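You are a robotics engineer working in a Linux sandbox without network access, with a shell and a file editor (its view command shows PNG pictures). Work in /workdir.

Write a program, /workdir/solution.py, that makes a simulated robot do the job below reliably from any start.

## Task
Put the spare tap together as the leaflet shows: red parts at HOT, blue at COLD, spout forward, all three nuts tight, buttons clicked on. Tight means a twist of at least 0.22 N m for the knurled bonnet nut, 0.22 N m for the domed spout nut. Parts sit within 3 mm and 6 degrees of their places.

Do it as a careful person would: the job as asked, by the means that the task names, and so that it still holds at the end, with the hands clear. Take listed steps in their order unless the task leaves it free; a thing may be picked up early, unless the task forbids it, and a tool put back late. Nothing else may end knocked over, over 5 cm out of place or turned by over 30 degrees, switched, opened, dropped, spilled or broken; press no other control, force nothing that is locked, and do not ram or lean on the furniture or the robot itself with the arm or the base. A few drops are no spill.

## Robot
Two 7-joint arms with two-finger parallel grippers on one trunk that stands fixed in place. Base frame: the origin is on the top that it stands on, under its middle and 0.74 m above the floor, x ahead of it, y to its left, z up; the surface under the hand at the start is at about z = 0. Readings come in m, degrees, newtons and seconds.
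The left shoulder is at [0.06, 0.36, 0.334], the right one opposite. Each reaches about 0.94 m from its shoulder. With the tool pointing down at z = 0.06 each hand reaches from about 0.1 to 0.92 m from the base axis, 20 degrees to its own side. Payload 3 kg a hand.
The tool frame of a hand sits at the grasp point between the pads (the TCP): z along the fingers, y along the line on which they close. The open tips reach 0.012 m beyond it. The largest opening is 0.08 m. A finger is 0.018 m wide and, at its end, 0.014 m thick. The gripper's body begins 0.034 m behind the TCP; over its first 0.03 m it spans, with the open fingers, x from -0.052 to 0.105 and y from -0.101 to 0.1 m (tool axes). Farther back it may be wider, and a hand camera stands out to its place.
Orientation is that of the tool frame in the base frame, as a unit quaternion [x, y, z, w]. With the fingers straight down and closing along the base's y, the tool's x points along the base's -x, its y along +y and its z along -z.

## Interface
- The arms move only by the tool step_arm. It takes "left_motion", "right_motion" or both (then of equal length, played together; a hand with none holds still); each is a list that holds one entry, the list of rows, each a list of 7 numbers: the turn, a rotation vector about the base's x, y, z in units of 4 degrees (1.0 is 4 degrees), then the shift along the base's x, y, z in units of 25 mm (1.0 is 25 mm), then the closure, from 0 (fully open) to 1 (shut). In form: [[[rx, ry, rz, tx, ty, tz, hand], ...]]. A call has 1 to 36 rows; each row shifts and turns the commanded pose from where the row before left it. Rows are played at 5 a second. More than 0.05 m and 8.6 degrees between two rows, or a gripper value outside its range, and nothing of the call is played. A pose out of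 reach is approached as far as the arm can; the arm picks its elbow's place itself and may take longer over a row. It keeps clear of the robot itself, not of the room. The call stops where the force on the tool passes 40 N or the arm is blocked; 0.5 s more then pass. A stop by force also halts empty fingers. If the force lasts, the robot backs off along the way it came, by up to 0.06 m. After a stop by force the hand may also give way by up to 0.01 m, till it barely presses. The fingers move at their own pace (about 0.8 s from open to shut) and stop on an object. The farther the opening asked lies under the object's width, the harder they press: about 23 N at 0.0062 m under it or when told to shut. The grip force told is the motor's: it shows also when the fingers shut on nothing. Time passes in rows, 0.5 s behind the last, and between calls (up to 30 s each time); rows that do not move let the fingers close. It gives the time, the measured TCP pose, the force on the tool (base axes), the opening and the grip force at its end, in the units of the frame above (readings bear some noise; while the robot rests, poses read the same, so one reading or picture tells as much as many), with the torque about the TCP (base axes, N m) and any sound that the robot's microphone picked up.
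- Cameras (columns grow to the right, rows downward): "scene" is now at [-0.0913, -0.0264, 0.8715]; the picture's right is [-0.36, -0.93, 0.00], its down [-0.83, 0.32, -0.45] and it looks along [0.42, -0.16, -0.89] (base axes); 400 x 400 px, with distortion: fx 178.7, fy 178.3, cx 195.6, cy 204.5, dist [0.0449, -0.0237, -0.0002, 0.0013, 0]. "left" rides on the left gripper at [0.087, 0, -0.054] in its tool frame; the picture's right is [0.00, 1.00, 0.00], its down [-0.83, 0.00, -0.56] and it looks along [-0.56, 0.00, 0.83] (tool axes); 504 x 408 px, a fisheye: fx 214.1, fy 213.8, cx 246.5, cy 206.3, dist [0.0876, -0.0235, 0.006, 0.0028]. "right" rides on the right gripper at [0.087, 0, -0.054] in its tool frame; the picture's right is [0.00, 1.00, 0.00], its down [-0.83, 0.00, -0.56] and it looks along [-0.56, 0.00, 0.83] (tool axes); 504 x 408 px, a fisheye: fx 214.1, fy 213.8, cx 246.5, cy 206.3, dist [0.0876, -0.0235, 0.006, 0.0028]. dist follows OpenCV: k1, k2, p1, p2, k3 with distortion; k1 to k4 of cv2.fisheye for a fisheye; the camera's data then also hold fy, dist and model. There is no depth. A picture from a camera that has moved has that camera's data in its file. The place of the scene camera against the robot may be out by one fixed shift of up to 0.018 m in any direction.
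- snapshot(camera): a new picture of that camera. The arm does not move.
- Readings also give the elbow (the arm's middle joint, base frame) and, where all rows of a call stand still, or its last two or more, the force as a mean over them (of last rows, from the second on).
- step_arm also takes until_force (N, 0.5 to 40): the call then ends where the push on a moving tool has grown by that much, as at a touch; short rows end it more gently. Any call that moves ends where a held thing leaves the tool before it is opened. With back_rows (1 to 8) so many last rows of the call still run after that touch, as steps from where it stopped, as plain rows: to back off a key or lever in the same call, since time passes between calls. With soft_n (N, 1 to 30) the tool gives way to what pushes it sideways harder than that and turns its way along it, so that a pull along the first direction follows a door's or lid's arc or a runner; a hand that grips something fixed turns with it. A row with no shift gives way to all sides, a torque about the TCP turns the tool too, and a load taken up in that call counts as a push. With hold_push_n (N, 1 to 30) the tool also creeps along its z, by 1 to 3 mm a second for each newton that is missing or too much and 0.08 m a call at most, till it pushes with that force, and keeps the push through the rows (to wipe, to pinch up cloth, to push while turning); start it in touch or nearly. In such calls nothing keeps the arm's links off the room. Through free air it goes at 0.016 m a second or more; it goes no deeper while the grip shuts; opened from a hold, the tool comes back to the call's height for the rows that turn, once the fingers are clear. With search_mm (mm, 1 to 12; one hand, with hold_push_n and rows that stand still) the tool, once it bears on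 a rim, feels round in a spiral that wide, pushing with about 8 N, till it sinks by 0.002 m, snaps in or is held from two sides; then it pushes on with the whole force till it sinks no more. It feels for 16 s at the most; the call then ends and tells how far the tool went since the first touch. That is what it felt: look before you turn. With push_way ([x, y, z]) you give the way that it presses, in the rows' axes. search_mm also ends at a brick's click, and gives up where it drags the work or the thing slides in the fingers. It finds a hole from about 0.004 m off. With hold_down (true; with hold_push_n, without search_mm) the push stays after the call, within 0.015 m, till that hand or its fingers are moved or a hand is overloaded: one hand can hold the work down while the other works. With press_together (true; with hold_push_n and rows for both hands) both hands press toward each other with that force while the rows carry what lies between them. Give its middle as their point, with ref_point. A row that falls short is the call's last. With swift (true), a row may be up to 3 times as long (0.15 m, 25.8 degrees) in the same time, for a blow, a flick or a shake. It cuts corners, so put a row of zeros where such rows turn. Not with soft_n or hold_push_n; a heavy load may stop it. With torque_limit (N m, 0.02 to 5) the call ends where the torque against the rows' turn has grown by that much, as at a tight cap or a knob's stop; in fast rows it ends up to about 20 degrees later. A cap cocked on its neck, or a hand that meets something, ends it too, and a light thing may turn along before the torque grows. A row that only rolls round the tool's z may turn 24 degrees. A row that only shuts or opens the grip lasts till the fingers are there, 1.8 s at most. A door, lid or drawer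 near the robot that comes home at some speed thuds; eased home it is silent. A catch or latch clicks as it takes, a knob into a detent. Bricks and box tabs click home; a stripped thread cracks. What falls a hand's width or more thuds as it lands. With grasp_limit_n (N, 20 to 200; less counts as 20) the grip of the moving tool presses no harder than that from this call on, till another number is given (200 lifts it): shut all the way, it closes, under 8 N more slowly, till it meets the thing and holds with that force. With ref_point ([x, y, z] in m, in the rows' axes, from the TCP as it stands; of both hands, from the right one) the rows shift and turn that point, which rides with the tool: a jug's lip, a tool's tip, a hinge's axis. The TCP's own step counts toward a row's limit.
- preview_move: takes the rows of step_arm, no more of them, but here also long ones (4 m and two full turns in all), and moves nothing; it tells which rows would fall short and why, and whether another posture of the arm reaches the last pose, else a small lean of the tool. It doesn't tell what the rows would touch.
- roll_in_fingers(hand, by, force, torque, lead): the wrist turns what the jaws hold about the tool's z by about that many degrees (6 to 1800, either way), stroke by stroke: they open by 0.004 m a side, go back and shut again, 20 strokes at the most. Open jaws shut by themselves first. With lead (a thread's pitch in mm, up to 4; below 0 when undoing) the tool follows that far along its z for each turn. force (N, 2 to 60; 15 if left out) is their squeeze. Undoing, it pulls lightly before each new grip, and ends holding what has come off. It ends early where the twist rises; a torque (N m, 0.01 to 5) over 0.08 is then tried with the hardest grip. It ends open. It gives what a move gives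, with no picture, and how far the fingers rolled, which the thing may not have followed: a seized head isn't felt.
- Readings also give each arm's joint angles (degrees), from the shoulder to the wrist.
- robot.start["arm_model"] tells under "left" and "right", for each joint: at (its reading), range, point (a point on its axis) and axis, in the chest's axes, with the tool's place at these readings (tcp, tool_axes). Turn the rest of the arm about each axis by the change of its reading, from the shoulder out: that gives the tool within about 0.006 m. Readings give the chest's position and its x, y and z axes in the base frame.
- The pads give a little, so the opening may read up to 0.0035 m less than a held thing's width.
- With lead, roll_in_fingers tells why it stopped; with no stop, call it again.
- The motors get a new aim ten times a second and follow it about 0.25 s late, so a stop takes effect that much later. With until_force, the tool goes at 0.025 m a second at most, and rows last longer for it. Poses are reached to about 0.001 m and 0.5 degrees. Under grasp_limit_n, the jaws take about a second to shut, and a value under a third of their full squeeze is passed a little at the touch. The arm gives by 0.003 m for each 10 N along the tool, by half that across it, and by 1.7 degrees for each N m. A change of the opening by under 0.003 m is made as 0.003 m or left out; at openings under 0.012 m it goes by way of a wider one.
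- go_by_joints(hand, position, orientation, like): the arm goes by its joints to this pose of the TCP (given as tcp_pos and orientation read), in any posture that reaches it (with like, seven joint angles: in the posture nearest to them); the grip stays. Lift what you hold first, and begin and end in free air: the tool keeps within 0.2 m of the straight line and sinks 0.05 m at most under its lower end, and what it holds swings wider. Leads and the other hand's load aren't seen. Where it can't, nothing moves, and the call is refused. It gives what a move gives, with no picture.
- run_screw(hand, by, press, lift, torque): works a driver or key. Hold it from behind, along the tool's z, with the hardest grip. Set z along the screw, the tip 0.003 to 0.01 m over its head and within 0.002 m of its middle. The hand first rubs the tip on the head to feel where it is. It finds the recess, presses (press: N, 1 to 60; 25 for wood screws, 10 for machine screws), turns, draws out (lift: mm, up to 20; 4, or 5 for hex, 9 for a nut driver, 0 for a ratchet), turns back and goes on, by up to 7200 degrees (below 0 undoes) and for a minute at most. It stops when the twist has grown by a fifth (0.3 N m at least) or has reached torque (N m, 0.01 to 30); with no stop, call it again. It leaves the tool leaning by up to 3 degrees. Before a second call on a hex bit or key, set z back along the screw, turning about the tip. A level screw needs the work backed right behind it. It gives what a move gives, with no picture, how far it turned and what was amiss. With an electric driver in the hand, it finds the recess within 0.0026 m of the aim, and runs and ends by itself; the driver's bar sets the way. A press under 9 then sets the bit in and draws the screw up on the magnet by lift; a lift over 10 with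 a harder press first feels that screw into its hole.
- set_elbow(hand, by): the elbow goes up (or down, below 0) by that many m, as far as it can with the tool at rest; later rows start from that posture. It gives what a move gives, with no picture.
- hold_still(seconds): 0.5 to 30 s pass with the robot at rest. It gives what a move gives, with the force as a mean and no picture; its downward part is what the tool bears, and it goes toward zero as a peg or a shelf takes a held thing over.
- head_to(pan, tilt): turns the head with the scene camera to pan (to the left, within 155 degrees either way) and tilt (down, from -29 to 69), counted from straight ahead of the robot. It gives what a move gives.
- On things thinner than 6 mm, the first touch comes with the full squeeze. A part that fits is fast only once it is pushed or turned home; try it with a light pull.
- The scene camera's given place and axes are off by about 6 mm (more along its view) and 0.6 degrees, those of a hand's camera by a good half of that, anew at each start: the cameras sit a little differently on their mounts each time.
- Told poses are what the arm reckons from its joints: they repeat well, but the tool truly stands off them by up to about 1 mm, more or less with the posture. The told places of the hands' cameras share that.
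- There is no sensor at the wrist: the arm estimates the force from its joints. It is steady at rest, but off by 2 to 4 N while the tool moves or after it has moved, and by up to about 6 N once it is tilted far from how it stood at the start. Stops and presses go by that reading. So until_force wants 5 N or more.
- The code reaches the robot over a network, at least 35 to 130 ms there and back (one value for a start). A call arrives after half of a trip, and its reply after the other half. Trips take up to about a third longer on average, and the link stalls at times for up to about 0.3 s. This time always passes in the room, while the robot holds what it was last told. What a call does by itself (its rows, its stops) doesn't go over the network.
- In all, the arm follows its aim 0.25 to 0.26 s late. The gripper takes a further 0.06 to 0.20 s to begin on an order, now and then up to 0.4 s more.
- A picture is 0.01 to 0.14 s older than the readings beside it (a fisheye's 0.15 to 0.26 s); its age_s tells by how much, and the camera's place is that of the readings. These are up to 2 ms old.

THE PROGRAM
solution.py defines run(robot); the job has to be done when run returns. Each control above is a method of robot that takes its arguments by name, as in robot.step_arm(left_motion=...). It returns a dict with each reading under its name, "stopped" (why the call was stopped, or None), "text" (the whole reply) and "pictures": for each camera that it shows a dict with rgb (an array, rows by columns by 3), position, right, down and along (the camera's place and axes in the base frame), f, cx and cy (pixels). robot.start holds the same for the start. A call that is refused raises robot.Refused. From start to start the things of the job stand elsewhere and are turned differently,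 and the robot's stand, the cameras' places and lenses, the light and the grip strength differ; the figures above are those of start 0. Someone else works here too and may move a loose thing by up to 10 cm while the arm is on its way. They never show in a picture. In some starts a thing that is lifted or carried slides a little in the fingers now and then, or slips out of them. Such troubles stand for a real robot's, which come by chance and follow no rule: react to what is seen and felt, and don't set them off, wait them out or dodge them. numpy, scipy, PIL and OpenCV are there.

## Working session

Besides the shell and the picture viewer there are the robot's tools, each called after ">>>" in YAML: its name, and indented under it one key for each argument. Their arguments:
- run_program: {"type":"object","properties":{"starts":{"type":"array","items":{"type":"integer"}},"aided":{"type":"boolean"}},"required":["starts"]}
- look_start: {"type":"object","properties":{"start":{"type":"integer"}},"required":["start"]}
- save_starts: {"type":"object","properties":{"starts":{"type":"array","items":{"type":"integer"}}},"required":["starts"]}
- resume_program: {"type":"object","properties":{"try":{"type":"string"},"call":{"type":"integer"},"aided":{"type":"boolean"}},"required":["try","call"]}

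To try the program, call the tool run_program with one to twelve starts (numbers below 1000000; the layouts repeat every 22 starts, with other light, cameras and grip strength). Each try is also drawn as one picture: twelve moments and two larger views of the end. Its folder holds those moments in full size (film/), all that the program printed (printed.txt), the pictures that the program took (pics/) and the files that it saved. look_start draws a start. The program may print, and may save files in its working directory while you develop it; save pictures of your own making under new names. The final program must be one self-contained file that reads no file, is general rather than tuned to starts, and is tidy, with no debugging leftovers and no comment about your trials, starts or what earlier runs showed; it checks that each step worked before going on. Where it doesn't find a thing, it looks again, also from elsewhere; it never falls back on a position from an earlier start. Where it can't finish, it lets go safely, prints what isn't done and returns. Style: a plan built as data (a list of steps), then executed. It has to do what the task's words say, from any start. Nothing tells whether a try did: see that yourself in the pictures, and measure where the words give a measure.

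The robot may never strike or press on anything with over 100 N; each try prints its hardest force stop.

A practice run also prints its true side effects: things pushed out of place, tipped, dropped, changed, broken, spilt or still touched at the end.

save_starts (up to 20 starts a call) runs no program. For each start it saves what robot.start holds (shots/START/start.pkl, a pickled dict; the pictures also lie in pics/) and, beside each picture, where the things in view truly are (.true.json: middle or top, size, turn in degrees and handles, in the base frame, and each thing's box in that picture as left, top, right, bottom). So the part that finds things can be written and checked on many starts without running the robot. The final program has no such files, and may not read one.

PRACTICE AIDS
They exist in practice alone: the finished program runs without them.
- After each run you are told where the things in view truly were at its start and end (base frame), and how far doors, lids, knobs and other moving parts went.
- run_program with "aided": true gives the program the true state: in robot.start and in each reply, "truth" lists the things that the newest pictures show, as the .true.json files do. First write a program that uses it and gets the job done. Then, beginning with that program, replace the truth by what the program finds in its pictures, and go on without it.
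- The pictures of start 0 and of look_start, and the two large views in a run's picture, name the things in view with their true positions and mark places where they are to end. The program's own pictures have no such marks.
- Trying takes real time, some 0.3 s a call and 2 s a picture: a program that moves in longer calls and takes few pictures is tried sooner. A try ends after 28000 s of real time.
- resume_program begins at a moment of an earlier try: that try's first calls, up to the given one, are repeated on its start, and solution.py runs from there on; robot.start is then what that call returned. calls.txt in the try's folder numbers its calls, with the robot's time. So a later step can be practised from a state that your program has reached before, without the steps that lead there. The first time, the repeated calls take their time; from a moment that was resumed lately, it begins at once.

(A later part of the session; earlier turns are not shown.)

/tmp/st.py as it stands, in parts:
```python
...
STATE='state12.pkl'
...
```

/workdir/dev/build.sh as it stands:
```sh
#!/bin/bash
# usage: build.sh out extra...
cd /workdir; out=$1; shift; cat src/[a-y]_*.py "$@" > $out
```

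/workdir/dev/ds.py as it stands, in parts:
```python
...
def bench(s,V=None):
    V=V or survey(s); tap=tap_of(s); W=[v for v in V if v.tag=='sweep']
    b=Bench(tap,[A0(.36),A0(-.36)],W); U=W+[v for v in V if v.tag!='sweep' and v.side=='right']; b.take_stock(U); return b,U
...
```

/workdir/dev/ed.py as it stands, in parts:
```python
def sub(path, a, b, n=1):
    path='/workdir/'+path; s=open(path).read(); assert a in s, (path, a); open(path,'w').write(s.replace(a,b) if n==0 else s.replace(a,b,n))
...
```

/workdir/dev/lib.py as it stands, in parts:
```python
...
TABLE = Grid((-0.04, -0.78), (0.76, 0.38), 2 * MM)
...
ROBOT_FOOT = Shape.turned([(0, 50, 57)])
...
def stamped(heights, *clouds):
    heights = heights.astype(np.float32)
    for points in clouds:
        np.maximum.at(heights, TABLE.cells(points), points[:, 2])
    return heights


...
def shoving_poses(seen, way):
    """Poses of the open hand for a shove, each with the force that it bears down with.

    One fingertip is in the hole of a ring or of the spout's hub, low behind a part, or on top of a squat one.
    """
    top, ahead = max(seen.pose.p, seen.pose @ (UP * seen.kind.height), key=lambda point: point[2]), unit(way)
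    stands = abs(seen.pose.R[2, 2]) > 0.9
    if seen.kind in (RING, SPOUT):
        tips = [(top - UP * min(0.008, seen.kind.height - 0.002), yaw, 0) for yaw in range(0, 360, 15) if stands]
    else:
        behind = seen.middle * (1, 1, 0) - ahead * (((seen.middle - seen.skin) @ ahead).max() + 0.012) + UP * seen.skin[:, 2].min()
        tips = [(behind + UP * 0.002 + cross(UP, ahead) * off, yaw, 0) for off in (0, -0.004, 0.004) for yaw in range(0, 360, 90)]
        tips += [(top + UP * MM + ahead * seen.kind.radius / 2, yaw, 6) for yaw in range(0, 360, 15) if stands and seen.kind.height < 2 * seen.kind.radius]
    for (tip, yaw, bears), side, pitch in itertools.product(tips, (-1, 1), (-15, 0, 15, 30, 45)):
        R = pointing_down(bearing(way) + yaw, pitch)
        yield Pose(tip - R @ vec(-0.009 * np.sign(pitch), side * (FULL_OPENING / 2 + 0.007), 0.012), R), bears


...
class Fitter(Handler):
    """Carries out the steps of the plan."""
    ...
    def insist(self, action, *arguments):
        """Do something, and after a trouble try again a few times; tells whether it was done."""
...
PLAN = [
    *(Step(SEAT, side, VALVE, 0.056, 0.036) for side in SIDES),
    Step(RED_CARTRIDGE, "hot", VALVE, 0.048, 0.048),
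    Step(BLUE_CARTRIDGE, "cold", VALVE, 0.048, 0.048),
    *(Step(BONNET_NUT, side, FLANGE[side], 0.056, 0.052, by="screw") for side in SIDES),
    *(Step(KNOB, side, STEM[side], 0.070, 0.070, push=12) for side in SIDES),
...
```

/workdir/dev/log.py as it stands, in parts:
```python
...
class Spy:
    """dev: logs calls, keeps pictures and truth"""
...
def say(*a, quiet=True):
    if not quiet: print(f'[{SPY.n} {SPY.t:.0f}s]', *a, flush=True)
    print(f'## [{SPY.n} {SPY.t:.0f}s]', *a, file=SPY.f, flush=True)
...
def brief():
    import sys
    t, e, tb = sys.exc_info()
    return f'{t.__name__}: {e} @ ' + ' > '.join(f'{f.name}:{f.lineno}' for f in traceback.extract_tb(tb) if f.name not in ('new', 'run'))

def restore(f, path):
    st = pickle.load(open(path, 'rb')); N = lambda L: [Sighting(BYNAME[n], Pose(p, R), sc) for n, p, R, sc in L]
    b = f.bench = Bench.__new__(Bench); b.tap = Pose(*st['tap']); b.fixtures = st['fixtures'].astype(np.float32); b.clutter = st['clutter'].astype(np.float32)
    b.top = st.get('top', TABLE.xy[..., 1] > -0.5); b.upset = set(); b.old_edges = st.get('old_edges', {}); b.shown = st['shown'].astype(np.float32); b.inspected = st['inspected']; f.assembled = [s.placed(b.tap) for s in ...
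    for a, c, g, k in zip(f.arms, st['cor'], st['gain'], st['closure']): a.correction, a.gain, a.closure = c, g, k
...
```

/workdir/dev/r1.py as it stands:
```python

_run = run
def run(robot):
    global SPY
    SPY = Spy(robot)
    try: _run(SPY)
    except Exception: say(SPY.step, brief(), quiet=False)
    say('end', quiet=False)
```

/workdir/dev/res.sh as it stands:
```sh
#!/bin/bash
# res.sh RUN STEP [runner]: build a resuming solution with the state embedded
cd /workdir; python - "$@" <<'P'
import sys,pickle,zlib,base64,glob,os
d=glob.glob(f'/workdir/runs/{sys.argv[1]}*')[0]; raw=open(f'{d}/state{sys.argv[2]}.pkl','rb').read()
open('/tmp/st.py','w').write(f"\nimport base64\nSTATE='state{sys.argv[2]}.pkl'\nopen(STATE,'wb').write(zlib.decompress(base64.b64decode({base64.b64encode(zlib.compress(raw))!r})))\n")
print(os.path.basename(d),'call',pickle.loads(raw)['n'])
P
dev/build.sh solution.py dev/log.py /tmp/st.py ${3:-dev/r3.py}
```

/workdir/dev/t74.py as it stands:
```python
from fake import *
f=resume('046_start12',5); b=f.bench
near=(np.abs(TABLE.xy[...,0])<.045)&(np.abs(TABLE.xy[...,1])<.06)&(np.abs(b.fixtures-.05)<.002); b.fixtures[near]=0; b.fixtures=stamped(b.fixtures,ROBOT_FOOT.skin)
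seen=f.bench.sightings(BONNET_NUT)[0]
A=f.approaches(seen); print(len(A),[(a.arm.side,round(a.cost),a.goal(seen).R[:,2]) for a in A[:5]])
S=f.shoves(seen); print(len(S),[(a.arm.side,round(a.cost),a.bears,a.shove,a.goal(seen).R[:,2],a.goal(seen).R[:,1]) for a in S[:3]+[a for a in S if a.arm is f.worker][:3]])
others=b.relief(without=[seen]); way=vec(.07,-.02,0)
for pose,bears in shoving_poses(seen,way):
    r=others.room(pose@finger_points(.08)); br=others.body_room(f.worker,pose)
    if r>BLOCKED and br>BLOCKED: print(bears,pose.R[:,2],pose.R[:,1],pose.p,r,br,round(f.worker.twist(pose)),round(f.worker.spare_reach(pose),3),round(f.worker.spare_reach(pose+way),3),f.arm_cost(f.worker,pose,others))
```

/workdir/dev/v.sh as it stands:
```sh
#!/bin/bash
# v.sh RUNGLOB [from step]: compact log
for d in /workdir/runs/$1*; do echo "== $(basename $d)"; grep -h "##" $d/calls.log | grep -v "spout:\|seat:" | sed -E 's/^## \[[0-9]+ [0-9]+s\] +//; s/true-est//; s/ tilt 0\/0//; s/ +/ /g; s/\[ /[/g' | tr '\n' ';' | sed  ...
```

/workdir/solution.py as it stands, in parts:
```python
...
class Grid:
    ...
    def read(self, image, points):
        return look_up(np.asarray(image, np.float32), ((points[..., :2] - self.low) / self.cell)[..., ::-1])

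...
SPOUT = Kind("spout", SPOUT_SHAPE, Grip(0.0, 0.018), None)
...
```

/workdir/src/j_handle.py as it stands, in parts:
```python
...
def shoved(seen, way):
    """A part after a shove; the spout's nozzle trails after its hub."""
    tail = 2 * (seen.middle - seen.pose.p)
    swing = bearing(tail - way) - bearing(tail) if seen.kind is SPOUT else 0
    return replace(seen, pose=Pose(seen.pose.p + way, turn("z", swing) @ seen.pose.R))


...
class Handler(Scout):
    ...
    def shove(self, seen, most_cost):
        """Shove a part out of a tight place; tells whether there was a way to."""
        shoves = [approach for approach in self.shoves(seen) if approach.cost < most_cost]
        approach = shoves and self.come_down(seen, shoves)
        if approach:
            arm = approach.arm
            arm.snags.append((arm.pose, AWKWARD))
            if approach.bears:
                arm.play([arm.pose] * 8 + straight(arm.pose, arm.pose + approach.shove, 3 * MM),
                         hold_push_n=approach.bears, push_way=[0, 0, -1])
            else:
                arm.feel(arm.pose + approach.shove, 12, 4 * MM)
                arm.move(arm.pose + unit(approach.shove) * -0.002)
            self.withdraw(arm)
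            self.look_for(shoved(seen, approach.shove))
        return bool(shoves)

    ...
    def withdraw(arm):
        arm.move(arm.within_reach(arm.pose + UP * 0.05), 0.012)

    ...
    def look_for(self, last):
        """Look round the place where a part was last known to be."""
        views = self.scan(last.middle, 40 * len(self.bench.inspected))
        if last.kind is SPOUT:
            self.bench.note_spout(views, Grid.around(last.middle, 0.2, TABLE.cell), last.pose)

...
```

```bash
cd /workdir; export OMP_NUM_THREADS=1 OPENBLAS_NUM_THREADS=1; PYTHONPATH=dev python - <<'P'
from ed import *
sub('src/j_handle.py','(-1, 1), (-15, 0, 15, 30, 45)):','(-1, 1), (-15, 0, 15, 30, 37, 45)):')
P
dev/build.sh dev/lib.py; cd dev; time python t74.py 2>&1 | cut -c1-400 | head -40; cat fake.py | head -80
```

```text
44 [('left', 34, array([-0.26,  0.72, -0.64])), ('left', 38, array([-0.26,  0.72, -0.64])), ('left', 40, array([-0.2 ,  0.74, -0.64])), ('left', 41, array([-0.26,  0.72, -0.64])), ('left', 43, array([-0.2 ,  0.74, -0.64]))]
406 [('left', 27, 6, array([ 0.07, -0.02,  0.  ]), array([ 0.  ,  0.5 , -0.87]), array([ 1., -0.,  0.])), ('left', 28, 6, array([ 0.06, -0.04,  0.  ]), array([ 0.  ,  0.5 , -0.87]), array([ 1., -0.,  0.])), ('left', 28, 6, array([ 0.07, -0.02,  0.  ]), array([-0.5 ,  0.5 , -0.71]), array([0.71, 0.71, 0.  ]))]
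6 [ 0.01  0.5  -0.87] [ 1.   -0.02  0.  ] [ 0.11 -0.05  0.03] 0.005 -0.002 143 -0.003 -0.002 inf
6 [-0.12  0.49 -0.87] [0.97 0.24 0.  ] [ 0.11 -0.04  0.03] 0.005 -0.002 158 0.006 0.008 inf
6 [-0.29  0.53 -0.8 ] [0.87 0.49 0.  ] [ 0.1  -0.03  0.03] 0.005 0.0 172 0.021 0.024 inf
6 [-0.34  0.62 -0.71] [0.87 0.49 0.  ] [ 0.1  -0.03  0.03] 0.005 0.002 172 0.033 0.032 inf
6 [-0.42  0.43 -0.8 ] [0.72 0.7  0.  ] [ 0.1  -0.02  0.03] 0.005 0.0 -175 0.034 0.04 inf
6 [-0.49  0.51 -0.71] [0.72 0.7  0.  ] [ 0.1  -0.02  0.03] 0.005 0.002 -175 0.041 0.047 inf
6 [-0.61  0.36 -0.71] [0.51 0.86 0.  ] [ 0.09 -0.02  0.03] 0.005 0.002 -161 0.057 0.07 inf
6 [-0.61  0.36 -0.71] [0.51 0.86 0.  ] [ 0.04 -0.1   0.03] 0.005 0.0 -170 -0.011 -0.008 inf
from data import *
import lib
Arm.grips=lambda s:True
class Fake:
    class Refused(Exception): pass
    def __init__(s,start):
        s.start=start; s.st=dict(start); s.n=0; s.rows=0
    def set_elbow(s,**k): return dict(s.st,text='')
    def preview_move(s,**k): return {'text':''}
    def step_arm(s,**k):
        s.n+=1
        for side in('left','right'):
            if side+'_motion' in k:
                p=np.array(s.st[side+'_tcp_pos']); R=Rotation.from_quat(s.st[side+'_orientation'])
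                for r in k[side+'_motion'][0]:
                    assert length(r[3:6])*0.025<0.0501 and (length(r[:3])*4<8.6 or length(r[:2])<0.05),r
                    p=p+np.array(r[3:6])*0.025; R=Rotation.from_rotvec(np.array(r[:3])*4,degrees=True)*R; s.rows+=1
                s.st[side+'_tcp_pos']=p; s.st[side+'_orientation']=R.as_quat(); s.st[side+'_opening']=0.08*(1-r[6])
        return dict(s.st,stopped='t' if 'torque_limit' in k else None,text='heard: snap')
class F(Fitter):
    def look_closely(s,arm,seen,relief):
        P=arm.polar(arm.pose); a=s.A[0]; print(arm.side[0],seen.kind.name.split()[-1],*(seen.pose.p[:2]*1000).round().astype(int),'L%.0f c%.0f'%(length(P[3:5]),a.cost)+(' SHOVE%s'%(a.shove[:2]*1000).round() if a.shove is not None else ' off%.0f'%(a.grasp.local(a.entry.p)[1]*1000) if abs(a.grasp.local(a.entry.p)[1])>.001 else ''),end=';') if a.cost>8 or not a.suits else None; return seen
    def come_down(s,seen,A): s.A=A; return super().come_down(seen,A)
    def look_for(s,seen):
        if seen.score<.38: print('look',end=';'); return
        if seen not in s.bench.loose: seen.score=.9; s.bench.loose.append(seen)
    def scan(s,p,h=0): return []
    def find(s,kind,count=1):
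        f=[x for x in s.bench.sightings(kind) if x.score>.38][:count]
        if not f: print('MISSING',kind.name,end=';')
        return f or [Sighting(kind,Pose(vec(.4,-.65,0)))]
    def sight_port(s,st,axis): return axis
    def line_up(s,axis,R,h): s.worker.move(Pose(axis+UP*h,R)@s.worker.held.pose.inverse()); return axis
    def confirm(s,*a): pass
    def screw(s,*a): pass
    def sight_fitted_spout(s,sp):
        if not all(s.peek(sp.middle,h,.1) for h in (100,260)): print('NOPEEK',end=';')
    def swing(s,sp,a): print('swing%.0f'%a,end=';'); super().swing(sp,a)
    def hand_over(s,g): t=super().hand_over(g); gr=t.held.pose.inverse(); print(' pass',t.side[0],round(TUBE.local(gr.p)[0]*1000),round(roll_round_tube(gr)),end=';'); return t
    @staticmethod
    def check_grip(a): pass
class V0:
    tool=Pose(np.zeros(3))
    def blank(s,p): pass
Arm.look=lambda s:V0()

import os
def setup(s):
    f=F(Fake(pickle.load(open(f'/workdir/shots/{s%22}/start.pkl','rb')))); f.helper,f.worker=f.arms; f.sweep(); path=f'/workdir/dev/bench{s}.pkl'
    if not os.path.exists(path):
        V,tap,T,C=scene(s); W=[v for v in V if v.tag in('survey','calib')]
        b=Bench(tap,f.arms,W); b.take_stock(W); N=lambda L:[(x.kind.name,x.pose.p,x.pose.R,x.score) for x in L]
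        pickle.dump(dict(tap=(tap.p,tap.R),fixtures=b.fixtures.astype(np.float16),clutter=b.clutter.astype(np.float16),loose=N(b.loose)),open(path,'wb'))
    st=pickle.load(open(path,'rb'))
    b=f.bench=Bench.__new__(Bench); b.tap=Pose(*st['tap']); b.fixtures=st['fixtures'].astype(np.float32); b.clutter=st['clutter'].astype(np.float32)
    X=TABLE.xy[...,0]-b.tap.p[0]; i=TABLE.cells(b.tap.p+vec(.25,0,0))[0]; band=(X>0.255)&(X<.283)&(b.fixtures>0.8)&(TABLE.xy[...,1]-b.tap.p[1]>-.528)
    b.fixtures=np.where(band,b.fixtures[i][None,:]*(b.fixtures[i][None,:]<.8),b.fixtures)
    b.loose=[Sighting(BYNAME[n],Pose(p,R),sc) for n,p,R,sc in st['loose']]; b.fitted=[]; b.upset=set(); b.old_edges={}; b.top=st.get('top',TABLE.xy[...,1]>-.55); b.inspected=[]
    return f
def picture(f):
    b=f.bench; h=b.relief().grown[0.0]; im=cv2.applyColorMap((np.sqrt(h.clip(0,.15)/.15)*255).astype(np.uint8),cv2.COLORMAP_VIRIDIS)[...,::-1].copy()
    im[(b.clutter>.5)&(h<=0)]=(130,60,60); im=im[::-1,::-1].copy()
    for x in b.loose:
        i,j=TABLE.cells(x.pose.p); cv2.putText(im,x.kind.name.split()[-1][:4]+'%d'%(x.score*10),(im.shape[1]-int(j)-14,im.shape[0]-int(i)-8),0,.36,(255,255,255),1)
    return im[60:]
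def resume(run,step):
    import glob,re
    d=glob.glob(f'/workdir/runs/{run}*')[0]; s=int(d.split('start')[-1])%22
    f=F(Fake(pickle.load(open(f'/workdir/shots/{s}/start.pkl','rb')))); f.helper,f.worker=f.arms; f.sweep()
    st=pickle.load(open(f'{d}/state{step}.pkl','rb')); N=lambda L:[Sighting(BYNAME[n],Pose(p,R),sc) for n,p,R,sc in L]
    b=f.bench=Bench.__new__(Bench); b.tap=Pose(*st['tap']); b.fixtures=st['fixtures'].astype(np.float32); b.clutter=st['clutter'].astype(np.float32)
    b.upset=set(); b.old_edges={}; b.top=st['top']; b.shown=st['shown'].astype(np.float32); b.inspected=st['inspected']; f.assembled=[s.placed(b.tap) for s in PLAN if s.by!='swivel']; b.loose,b.fitted=N(st['loose']),N(st['fitted'])
    return f
if __name__=='__main__':
  for s in map(int,sys.argv[1:]):
    f=setup(s); print('START',s,end=': ')
    t0=time.time()
    for a,st in [(f.clear_the_way,PLAN)]+[(f.carry_out,st) for st in PLAN]:
        if not f.insist(a,st): print('FAILED',end=''); f.worker.held=f.helper.held=None
        print(end='|')
real	0m9.906s
user	0m9.783s
sys	0m0.097s
```

```bash
cd /workdir; export OMP_NUM_THREADS=1 OPENBLAS_NUM_THREADS=1; PYTHONPATH=dev python - <<'P'
from ed import *
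sub('src/j_handle.py','(-1, 1), (-15, 0, 15, 30, 37, 45)):','(-1, 1), (-15, 0, 15, 25, 35, 45, 54)):')
P
dev/build.sh dev/lib.py; cd dev; time python t74.py 2>&1 | cut -c1-900 | head -20
```

```text
44 [('left', 34, array([-0.26,  0.72, -0.64])), ('left', 38, array([-0.26,  0.72, -0.64])), ('left', 40, array([-0.2 ,  0.74, -0.64])), ('left', 41, array([-0.26,  0.72, -0.64])), ('left', 43, array([-0.2 ,  0.74, -0.64]))]
551 [('left', 22, 6, array([ 0.06, -0.04,  0.  ]), array([-0.57,  0.57, -0.59]), array([0.71, 0.71, 0.  ])), ('left', 22, 6, array([ 0.06, -0.04,  0.  ]), array([-0.7 ,  0.4 , -0.59]), array([0.5 , 0.87, 0.  ])), ('left', 22, 6, array([ 0.07, -0.02,  0.  ]), array([-0.7 ,  0.4 , -0.59]), array([0.5 , 0.87, 0.  ])), ('right', 52, 6, array([0.07, 0.  , 0.  ]), array([-0.78,  0.21, -0.59]), array([0.26, 0.97, 0.  ])), ('right', 60, 6, array([0.05, 0.  , 0.  ]), array([-0.78,  0.21, -0.59]), array([0.26, 0.97, 0.  ])), ('right', 95, 6, array([0.03, 0.  , 0.  ]), array([-0.78,  0.21, -0.59]), array([0.26, 0.97, 0.  ]))]
6 [-0.78  0.22 -0.59] [0.27 0.96 0.  ] [ 0.05 -0.1   0.03] 0.005 0.005 -152 0.018 0.045 inf
6 [ 0.01  0.42 -0.91] [ 1.   -0.02  0.  ] [ 0.11 -0.05  0.03] 0.005 0.002 143 -0.005 -0.004 inf
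6 [-0.14  0.56 -0.82] [0.97 0.24 0.  ] [ 0.11 -0.04  0.03] 0.005 0.0 158 0.01 0.011 inf
6 [-0.28  0.5  -0.82] [0.87 0.49 0.  ] [ 0.1  -0.03  0.03] 0.005 -0.002 172 0.02 0.023 inf
6 [-0.34  0.62 -0.71] [0.87 0.49 0.  ] [ 0.1  -0.03  0.03] 0.005 0.002 172 0.033 0.032 inf
6 [-0.39  0.71 -0.59] [0.87 0.49 0.  ] [ 0.11 -0.04  0.03] 0.005 0.002 172 0.052 0.046 inf
6 [-0.4   0.41 -0.82] [0.72 0.7  0.  ] [ 0.1  -0.02  0.03] 0.005 -0.002 -175 0.032 0.039 inf
6 [-0.49  0.51 -0.71] [0.72 0.7  0.  ] [ 0.1  -0.02  0.03] 0.005 0.002 -175 0.041 0.047 inf
6 [-0.56  0.58 -0.59] [0.72 0.7  0.  ] [ 0.1  -0.03  0.03] 0.005 0.005 -174 0.055 0.058 inf
6 [-0.61  0.36 -0.71] [0.51 0.86 0.  ] [ 0.09 -0.02  0.03] 0.005 0.002 -161 0.057 0.07 inf
6 [-0.69  0.42 -0.59] [0.51 0.86 0.  ] [ 0.09 -0.02  0.03] 0.01 0.005 -161 0.068 0.084 inf
6 [-0.61  0.36 -0.71] [0.51 0.86 0.  ] [ 0.04 -0.1   0.03] 0.005 0.0 -170 -0.011 -0.008 inf
real	0m10.441s
user	0m10.269s
sys	0m0.139s
```

```bash
cd /workdir; cat dev/r3.py dev/r4.py dev/x3.py; ls runs | tail -8
```

```text
def run(robot):
    global SPY
    SPY = Spy(robot); f = Fitter(SPY)
    restore(f, STATE); first = int(STATE.split('state')[-1][:-4])
    try:
        for step in PLAN[first:globals().get('LAST', 99)]:
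            if not f.insist(f.carry_out, step): break
        f.insist(f.stand_down); say('finished', quiet=False)
    except Exception:
        say(SPY.step, brief(), quiet=False)

def run(robot):
    global SPY
    SPY = Spy(robot); f = Fitter(SPY); L, R = f.arms
    L.move(L.pose + UP * max(0.38 - L.pose.p[2], 0))
    y = 0.115
    for x, z, pitch in ((0.56, 0.42, -5), (0.5, 0.42, 20), (0.36, 0.36, 45), (0.36, 0.18, 50)):
        L.follow(L.arc(L.pose, camera_at(vec(x, y, z), pointing_down(0, pitch)))); L.look(); print(L.pose.p)
    L.move(L.pose + UP * .15)

DOWN = [1]
_release = release
def release(held):
    if not held.fallen or DOWN[0] > 0: return _release(held)
    options = []
    for pitch in range(-51, 67, 3):
        tool = Pose(np.zeros(3), pointing_down(0, pitch))
        foot, tips, body = ((tool @ points)[:, 2].min() for points in (held.skin, finger_points(0), HAND_BODY))
        floor = min(foot, tips, body - 0.008)
        if foot - floor < 0.007: options.append(settled(held.kind, tool.R @ held.pose.R) + UP * (foot - floor))
    return min(options, key=lambda pose: pose.R[2, 2])
def righting_grasps(seen, tight):
    axis, height = seen.pose.R[:, 2], seen.kind.height
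    point, ground = seen.pose @ (UP * max(height / 2, height - 0.014)), seen.skin[:, 2].min()
    upside_down = abs(axis[2]) > 0.7
    for yaw, pitch in itertools.product((0,) if upside_down else (bearing(axis), bearing(-axis)), range(-27, 58, 6)):
        R = pointing_down(yaw, pitch)
        pose = Pose(point - 0.006 * R[:, 2], R)
        grasp = seen.pose.inverse() @ (pose + UP * max(ground + 0.001 - (pose @ finger_points(0))[:, 2].min(), 0))
        if seen.kind.shape.distance(grasp @ HAND_BODY).min() > 0.003:
            lean = angle_between(release(replace(seen, pose=grasp.inverse())).R[:, 2], UP * DOWN[0]) - 90 * upside_down
            for spin in range(0, 360, 10) if upside_down else (0,):
                yield max(lean - 6, 0) / 2, Pose(np.zeros(3), turn("z", spin)) @ grasp, False
def by_truth(views, last):
    kind = last.kind; T = [t for v in views for t in v.truth if KEY[kind] in t['name']]
    t = min(T, key=lambda t: length(t['centre'] - last.middle)); c = np.array(t['centre']); P = resting_poses(kind)
    if t['tilt'] < 30: R = np.eye(3)
    elif t['tilt'] > 150: R = P[1].R
    else:
        y0 = bearing(last.pose.R[:, 2]); tilt = angle_between(P[2].R[:, 2], UP)
        def at(R): p = settled(kind, R); return p + (c - p @ MID[kind]) * (1, 1, 0)
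        R = max((turn('z', y0 + d) @ turn('y', tilt) for d in range(-30, 31, 5)), key=lambda R: silhouette(views, kind.shape, at(R), None, 8, level_shifts(.002, MM)).max() - abs(wrap(bearing(R[:, 2]) - y0)) / 600)
    p = settled(kind, R); p = p + (c - p @ MID[kind]) * (1, 1, 0)
    say('  truly', kind.name, c * 1000, 'tilt', t['tilt'], 'yaw', t['yaw'], 'axis %.0f' % bearing(R[:, 2]), 'released at %.0f/%.0f' % (angle_between(last.pose.R[:, 2], UP), bearing(last.pose.R[:, 2])), (c - last.pose @ MID[kind]) * 1000)
    return Sighting(kind, p, 1.0, True)
_lk = Arm.look
def _look2(arm):
    v = _lk(arm); v.truth = SPY.truth; return v
Arm.look = _look2
class X(Fitter):
    def look_for(s, last):
        if not last.fallen: return super().look_for(last)
        SPY.tag = 'fallen'; views = [v for k in range(3) for v in [s.peek(last.middle, 120 * k)] if v]
        s.now = by_truth(views, last); s.bench.loose.append(s.now)
    def look_closely(s, arm, seen, relief):
        if not seen.fallen: return super().look_closely(arm, seen, relief)
        SPY.tag = 'fclose'; s.look_twice(arm, seen.middle, relief); return seen
    def tumble(s, kind):
        seen = min(s.bench.sightings(kind)[:2 if kind in (SEAT, BONNET_NUT, KNOB, RING) else 1], key=lambda x: least_cost(s.approaches(x)) + 100 * (x.score < .5)); seen.fallen = True; DOWN[0] = -1
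        if least_cost(s.approaches(seen)) > 20:
            seen.fallen = False; s.move_aside(seen); seen = s.bench.loose[-1]; seen.fallen = True
        for k in range(5):
            up = seen.pose.R[2, 2]
            if up < -.7 or k >= 2 or k and kind in (RED_CARTRIDGE, DIVERTER, RING): DOWN[0] = 1
            if DOWN[0] > 0 and up > .7: break
            a = s.take(seen, s.approaches(seen)); say('  pitch %.0f cost %.0f' % (angle_between(-a.arm.pose.R[:, 2], UP), a.cost)); s.set_aside(a.arm); seen = s.now
        seen.fallen = False
def run(robot):
    global SPY
    SPY = Spy(robot); f = X(SPY); f.survey(); f.assembled = []
    for i, kind in enumerate((BONNET_NUT, KNOB, DOMED_NUT, RED_BUTTON, SEAT, RING, RED_CARTRIDGE, DIVERTER)):
        SPY.step = i; say('STEP', i, kind.name)
        try: f.tumble(kind)
        except Exception:
            say(brief())
            try: f.recover()
            except Exception: say(brief()); f.worker.held = f.helper.held = None
045_start19
045_start6
046_start1
046_start10
046_start11
046_start12
046_start2
046_start7
```

```bash
cd /workdir; cat > dev/r5.py <<'P'

def run(robot):
    global SPY
    SPY = Spy(robot); f = Fitter(SPY)
    restore(f, STATE); first = int(STATE.split('state')[-1][:-4]); b = f.bench
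    near=(np.abs(TABLE.xy[...,0])<.045)&(np.abs(TABLE.xy[...,1])<.06)&(np.abs(b.fixtures-.05)<.002); b.fixtures[near]=0; b.fixtures=stamped(b.fixtures,ROBOT_FOOT.skin)
    try:
        for step in PLAN[first:first + 1]:
            if not f.insist(f.carry_out, step): break
        f.insist(f.stand_down); say('finished', quiet=False)
    except Exception:
        say(SPY.step, brief(), quiet=False)
P
dev/res.sh 046_start12 5 dev/r5.py
```

```text
046_start12 call 397
```

>>> resume_program:
  try: "046_start12"
  call: 397
  aided: true

```text
start 12: the program ran to its end; ended at 1642 s after 562 calls; force stops 0; side effects: none; picture: runs/047_start12/film.png
truly, at the start (base frame, m): acrylic knob middle [0.353, 0.063, 0.016], turned 80.0 degrees; rubber valve seat middle [0.248, 0.076, 0.006], turned 95.0 degrees; blue cartridge middle [0.185, -0.185, 0.03], turned -1.0 degrees; acrylic knob middle [0.425, 0.009, 0.016], turned -100.0 degrees; spray diverter middle [0.48, -0.002, 0.017], turned -171.0 degrees; nylon bearing ring middle [0.325, -0.076, 0.004], turned 149.0 degrees; nylon bearing ring middle [0.32, -0.169, 0.004], turned 138.0 degrees; swivel spout middle [0.37, -0.397, 0.032], turned -67.0 degrees; knurled bonnet nut middle [0.153, -0.03, 0.008], turned 54.0 degrees; red index button middle [0.322, -0.241, 0.005], turned -66.0 degrees; knurled bonnet nut middle [0.363, 0.191, 0.008], turned 46.0 degrees; blue index button middle [0.364, -0.306, 0.005], turned -70.0 degrees; domed spout nut middle [0.479, 0.119, 0.013], turned 144.0 degrees; tap leaflet middle [0.629, -0.2, 0.133], turned -90.0 degrees; can opener leaflet middle [0.629, 0.39, 0.133], turned -90.0 degrees; micro switch block middle [0.435, 0.27, 0.012],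 turned -90.0 degrees
truly, at the end (base frame, m): acrylic knob middle [0.353, 0.063, 0.016], turned 80.0 degrees; blue cartridge middle [0.44, -0.301, 0.078], turned -38.0 degrees; acrylic knob middle [0.425, 0.009, 0.016], turned -100.0 degrees; nylon bearing ring middle [0.325, -0.076, 0.004], turned 149.0 degrees; nylon bearing ring middle [0.313, 0.132, 0.004], turned 138.0 degrees; swivel spout middle [0.334, -0.608, 0.024], turned 60.0 degrees; knurled bonnet nut middle [0.44, -0.302, 0.06], turned 62.0 degrees; red index button middle [0.322, -0.241, 0.005], turned -66.0 degrees; knurled bonnet nut middle [0.44, -0.098, 0.06], turned 133.0 degrees; blue index button middle [0.364, -0.306, 0.005], turned -70.0 degrees; domed spout nut middle [0.479, 0.119, 0.013], turned 144.0 degrees; motor rotor middle [0.31, 0.757, 0.046], turned -90.0 degrees; can opener shell middle [0.31, 0.558, 0.054], turned -90.0 degrees; large drive gear middle [0.395, 0.76, 0.009], turned -90.0 degrees; iron foot weight middle [0.45, 0.55, 0.016], turned 0.0 degrees; spout rest middle [0.351, -0.445, 0.023], turned -90.0 degrees
Trouble: the right arm fell short of its aim.
[562 1642s] finished
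```

```bash
cd /workdir; dev/v.sh 047_start12; grep -v "^##" runs/047_start12/calls.log | grep -n "hold_push\|would fall" | cut -c1-260 | head -20
```

```text
== 047_start12

 5 bonnet nut at COLD;close bonnet nut [54.5 -53.2] left lean54 0.96 moved [1.6 -1.2] [-0. 0.4 0. ];c22 SHOVE unsuited;scan [120.1 -91.4 7. ];close bonnet nut [58.8 -54.6] left lean54 0.97 moved [0.9 0.3] [-0.7 0.3 0. ];c20 SHOVE unsuited;scan [133.7 -54.3 7. ];close bonnet nut [63.3 -53.9] right lean54 0.91 moved [0.2 0.2] [-0.5 -0.3 0. ];c21 SHOVE unsuited;scan [135. -72.9 7. ];close bonnet nut [64.5 -57.6] left lean54 0.96 moved [0.7 0. ] [-0.2 0.5 0. ];c20 SHOVE unsuited;scan [139.2 -57.5 7. ];close bonnet nut [67.7 -57.1] left lean25 0.91 moved [0.4 -0.4] [-0.1 0.5 0. ];c20 SHOVE unsuited;scan [142.1 -57.5 7. ];scan [374.4 -393.6 29.3];scan [638. -426. 0.];scan [638. 168. 0.];scan [56. -470. 0.];TROUBLE the right arm fell short of its aim @ in_a_blind_spot>look_for>scan>peek><genexpr>>try_go>follow;
 5 bonnet nut at COLD;scan [374.4 -393.6 29.3];scan [56. -470. 0.];scan [498. -308. 0.];scan [498. -238. 0.];close spout [442.3 -360. ] right lean14 0.71 moved [0.6 -0.2] [1.3 -0.8 -1.7] tilt 11/10 yaw -67.0/-68;c9 unsuited;held [0.3 -0.8 -2.7] tilt 9/10 yaw -67.0/-68 op17.5;scan [328.8 -605.2 24.3];set aside spout [260.5 -564. 1.6];scan [374.7 -393.1 30.1];examined bonnet nut 0.70 [96.7 -58.2 16.8] -> 0.71 [0.4 -1.2 0.2] tilt 90/90;close bonnet nut [104.6 -56.5] left lean15 0.63 moved [-4.6 5.2] [5. -6.6 0.2] tilt 90/90;c42 SHOVE unsuited;scan [121. -43.9 16.8];examined bonnet nut 0.54 [108.1 -57.4 16.8] -> 0.59 [0. -0.8 0.2] tilt 90/90;close bonnet nut [104.2 -55.2] right lean51 0.74 moved [0.2 -1.9] [-0.2 1. 0.2] tilt 90/90;c11 unsuited;held [-0.2 1. -0.8] tilt 90/90 op33.5;set aside bonnet nut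 [342.7 -11.3 3.2];examined bonnet nut 0.59 [344. -12. 10.1] -> 0.91 [0.2 -0.4 0. ];close bonnet nut [343.8 -11.6] right lean0 0.97 moved [-0.2 0.1] [0.4 -0.6 0. ];held [-0.6 -0.6 -0. ] op33.9;held [0.4 -0.6 -0.2] op33.9;held [-0.4 -0.5 -0.2] op33.9;port [0. 0.];foot 0.7 [1.8 1.7 -0.5] ;turned 1117;done [1. 0. 0.];finished;

13:15 668 carry_out l 33 rz0 dz0.0 c0.00 {'hold_push_n': 6, 'push_way': [0, 0, -1]} [164.5 -66.   15.3] F [-3.5  1.6  5.1] Tz-0.12 op80.0 gf0  
45:54 757 carry_out l 33 rz0 dz0.0 c0.00 {'hold_push_n': 6, 'push_way': [0, 0, -1]} [ 134.6 -101.    15.5] F [-4.5  1.2  7.3] Tz0.08 op80.0 gf0  
50:60 preview_move {} ['right hand would fall short: row 19 (row 19: the arm would meet the other arm; short by 0.024 m and 2.0 degrees; no clear posture reaches the last pose from here; it does with the tool turned by [0.0,']
67:81 825 carry_out r 33 rz0 dz0.0 c0.00 {'hold_push_n': 6, 'push_way': [0, 0, -1]} [ 148.  -122.6   14.8] F [-4.7 -1.5  5.3] Tz-0.20 op80.0 gf0  
92:112 900 carry_out l 33 rz0 dz0.0 c0.00 {'hold_push_n': 6, 'push_way': [0, 0, -1]} [ 152.3 -104.8   14.9] F [-4.   1.4  5.7] Tz0.33 op80.0 gf0  
116:142 preview_move {} ['left hand would fall short: row 3, 4 (row 3: the arm would meet the other arm; short by 0.012 m and 0.0 degrees; no clear posture reaches the last pose from here; it does with the tool turned by [0.0,']
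117:143 preview_move {} ['left hand would fall short: row 4, 5 (row 4: the arm would meet the other arm; short by 0.022 m and 0.0 degrees; no clear posture reaches the last pose from here; it does with the tool turned by [0.0,']
118:144 preview_move {} ['left hand would fall short: row 5, 6 (row 5: the arm would meet the other arm; short by 0.018 m and 0.0 degrees; no clear posture reaches the last pose from here; it does with the tool turned by [-11.']
119:145 preview_move {} ['left hand would fall short: row 3 (row 3: the arm would meet the other arm; short by 0.008 m and 0.0 degrees; no clear posture reaches the last pose from here; it does with the tool turned by [0.0, 14']
120:146 preview_move {} ['left hand would fall short: row 4 (row 4: the arm would meet the other arm; short by 0.018 m and 0.0 degrees; no clear posture reaches the last pose from here; it does with the tool turned by [0.0, 14']
121:147 preview_move {} ['left hand would fall short: row 5 (row 5: the arm would meet the other arm; short by 0.012 m and 0.0 degrees; no clear posture reaches the last pose from here; it does with the tool turned by [0.0, 14']
126:152 985 carry_out l 33 rz0 dz0.0 c0.00 {'hold_push_n': 6, 'push_way': [0, 0, -1]} [199.3 -54.8  19.4] F [-0.6  0.   1.5] Tz-0.07 op80.0 gf0  
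157:192 preview_move {} ['right hand would fall short: row 9 (row 9: joint 5 at its end (1 is at the shoulder); short by 0.02 m and 1.0 degrees; another posture of the arm reaches the last pose)']
300:357 preview_move {} ['right hand would fall short: row 13, 14, 15, 16, 17, 18, 19, 20, 21 (row 13: the arm would meet the other arm; short by 0.007 m and 1.0 degrees; another posture of the arm reaches the last pose)']
313:374 preview_move {} ['left hand would fall short: row 20, 21, 22, 23 (row 20: the arm would meet the other arm; short by 0.05 m and 7.0 degrees; another posture of the arm reaches the last pose)']
346:413 preview_move {} ['right hand would fall short: row 13, 14, 15 (row 13: the arm would meet the other arm; short by 0.014 m and 3.0 degrees; another posture of the arm reaches the last pose)']
```

```bash
cd /workdir; PYTHONPATH=dev python - <<'P'
from ed import *
sub('src/j_handle.py','''            self.withdraw(arm)
            self.look_for(shoved(seen, approach.shove))''','''            self.withdraw(arm)
            self.bench.upset |= {seen.kind} - {SPOUT}
            self.look_for(shoved(seen, approach.shove))''')
P
dev/build.sh solution.py dev/log.py dev/r1.py; python -c "import ast;ast.parse(open('solution.py').read())"
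```

```text
(no output)
```

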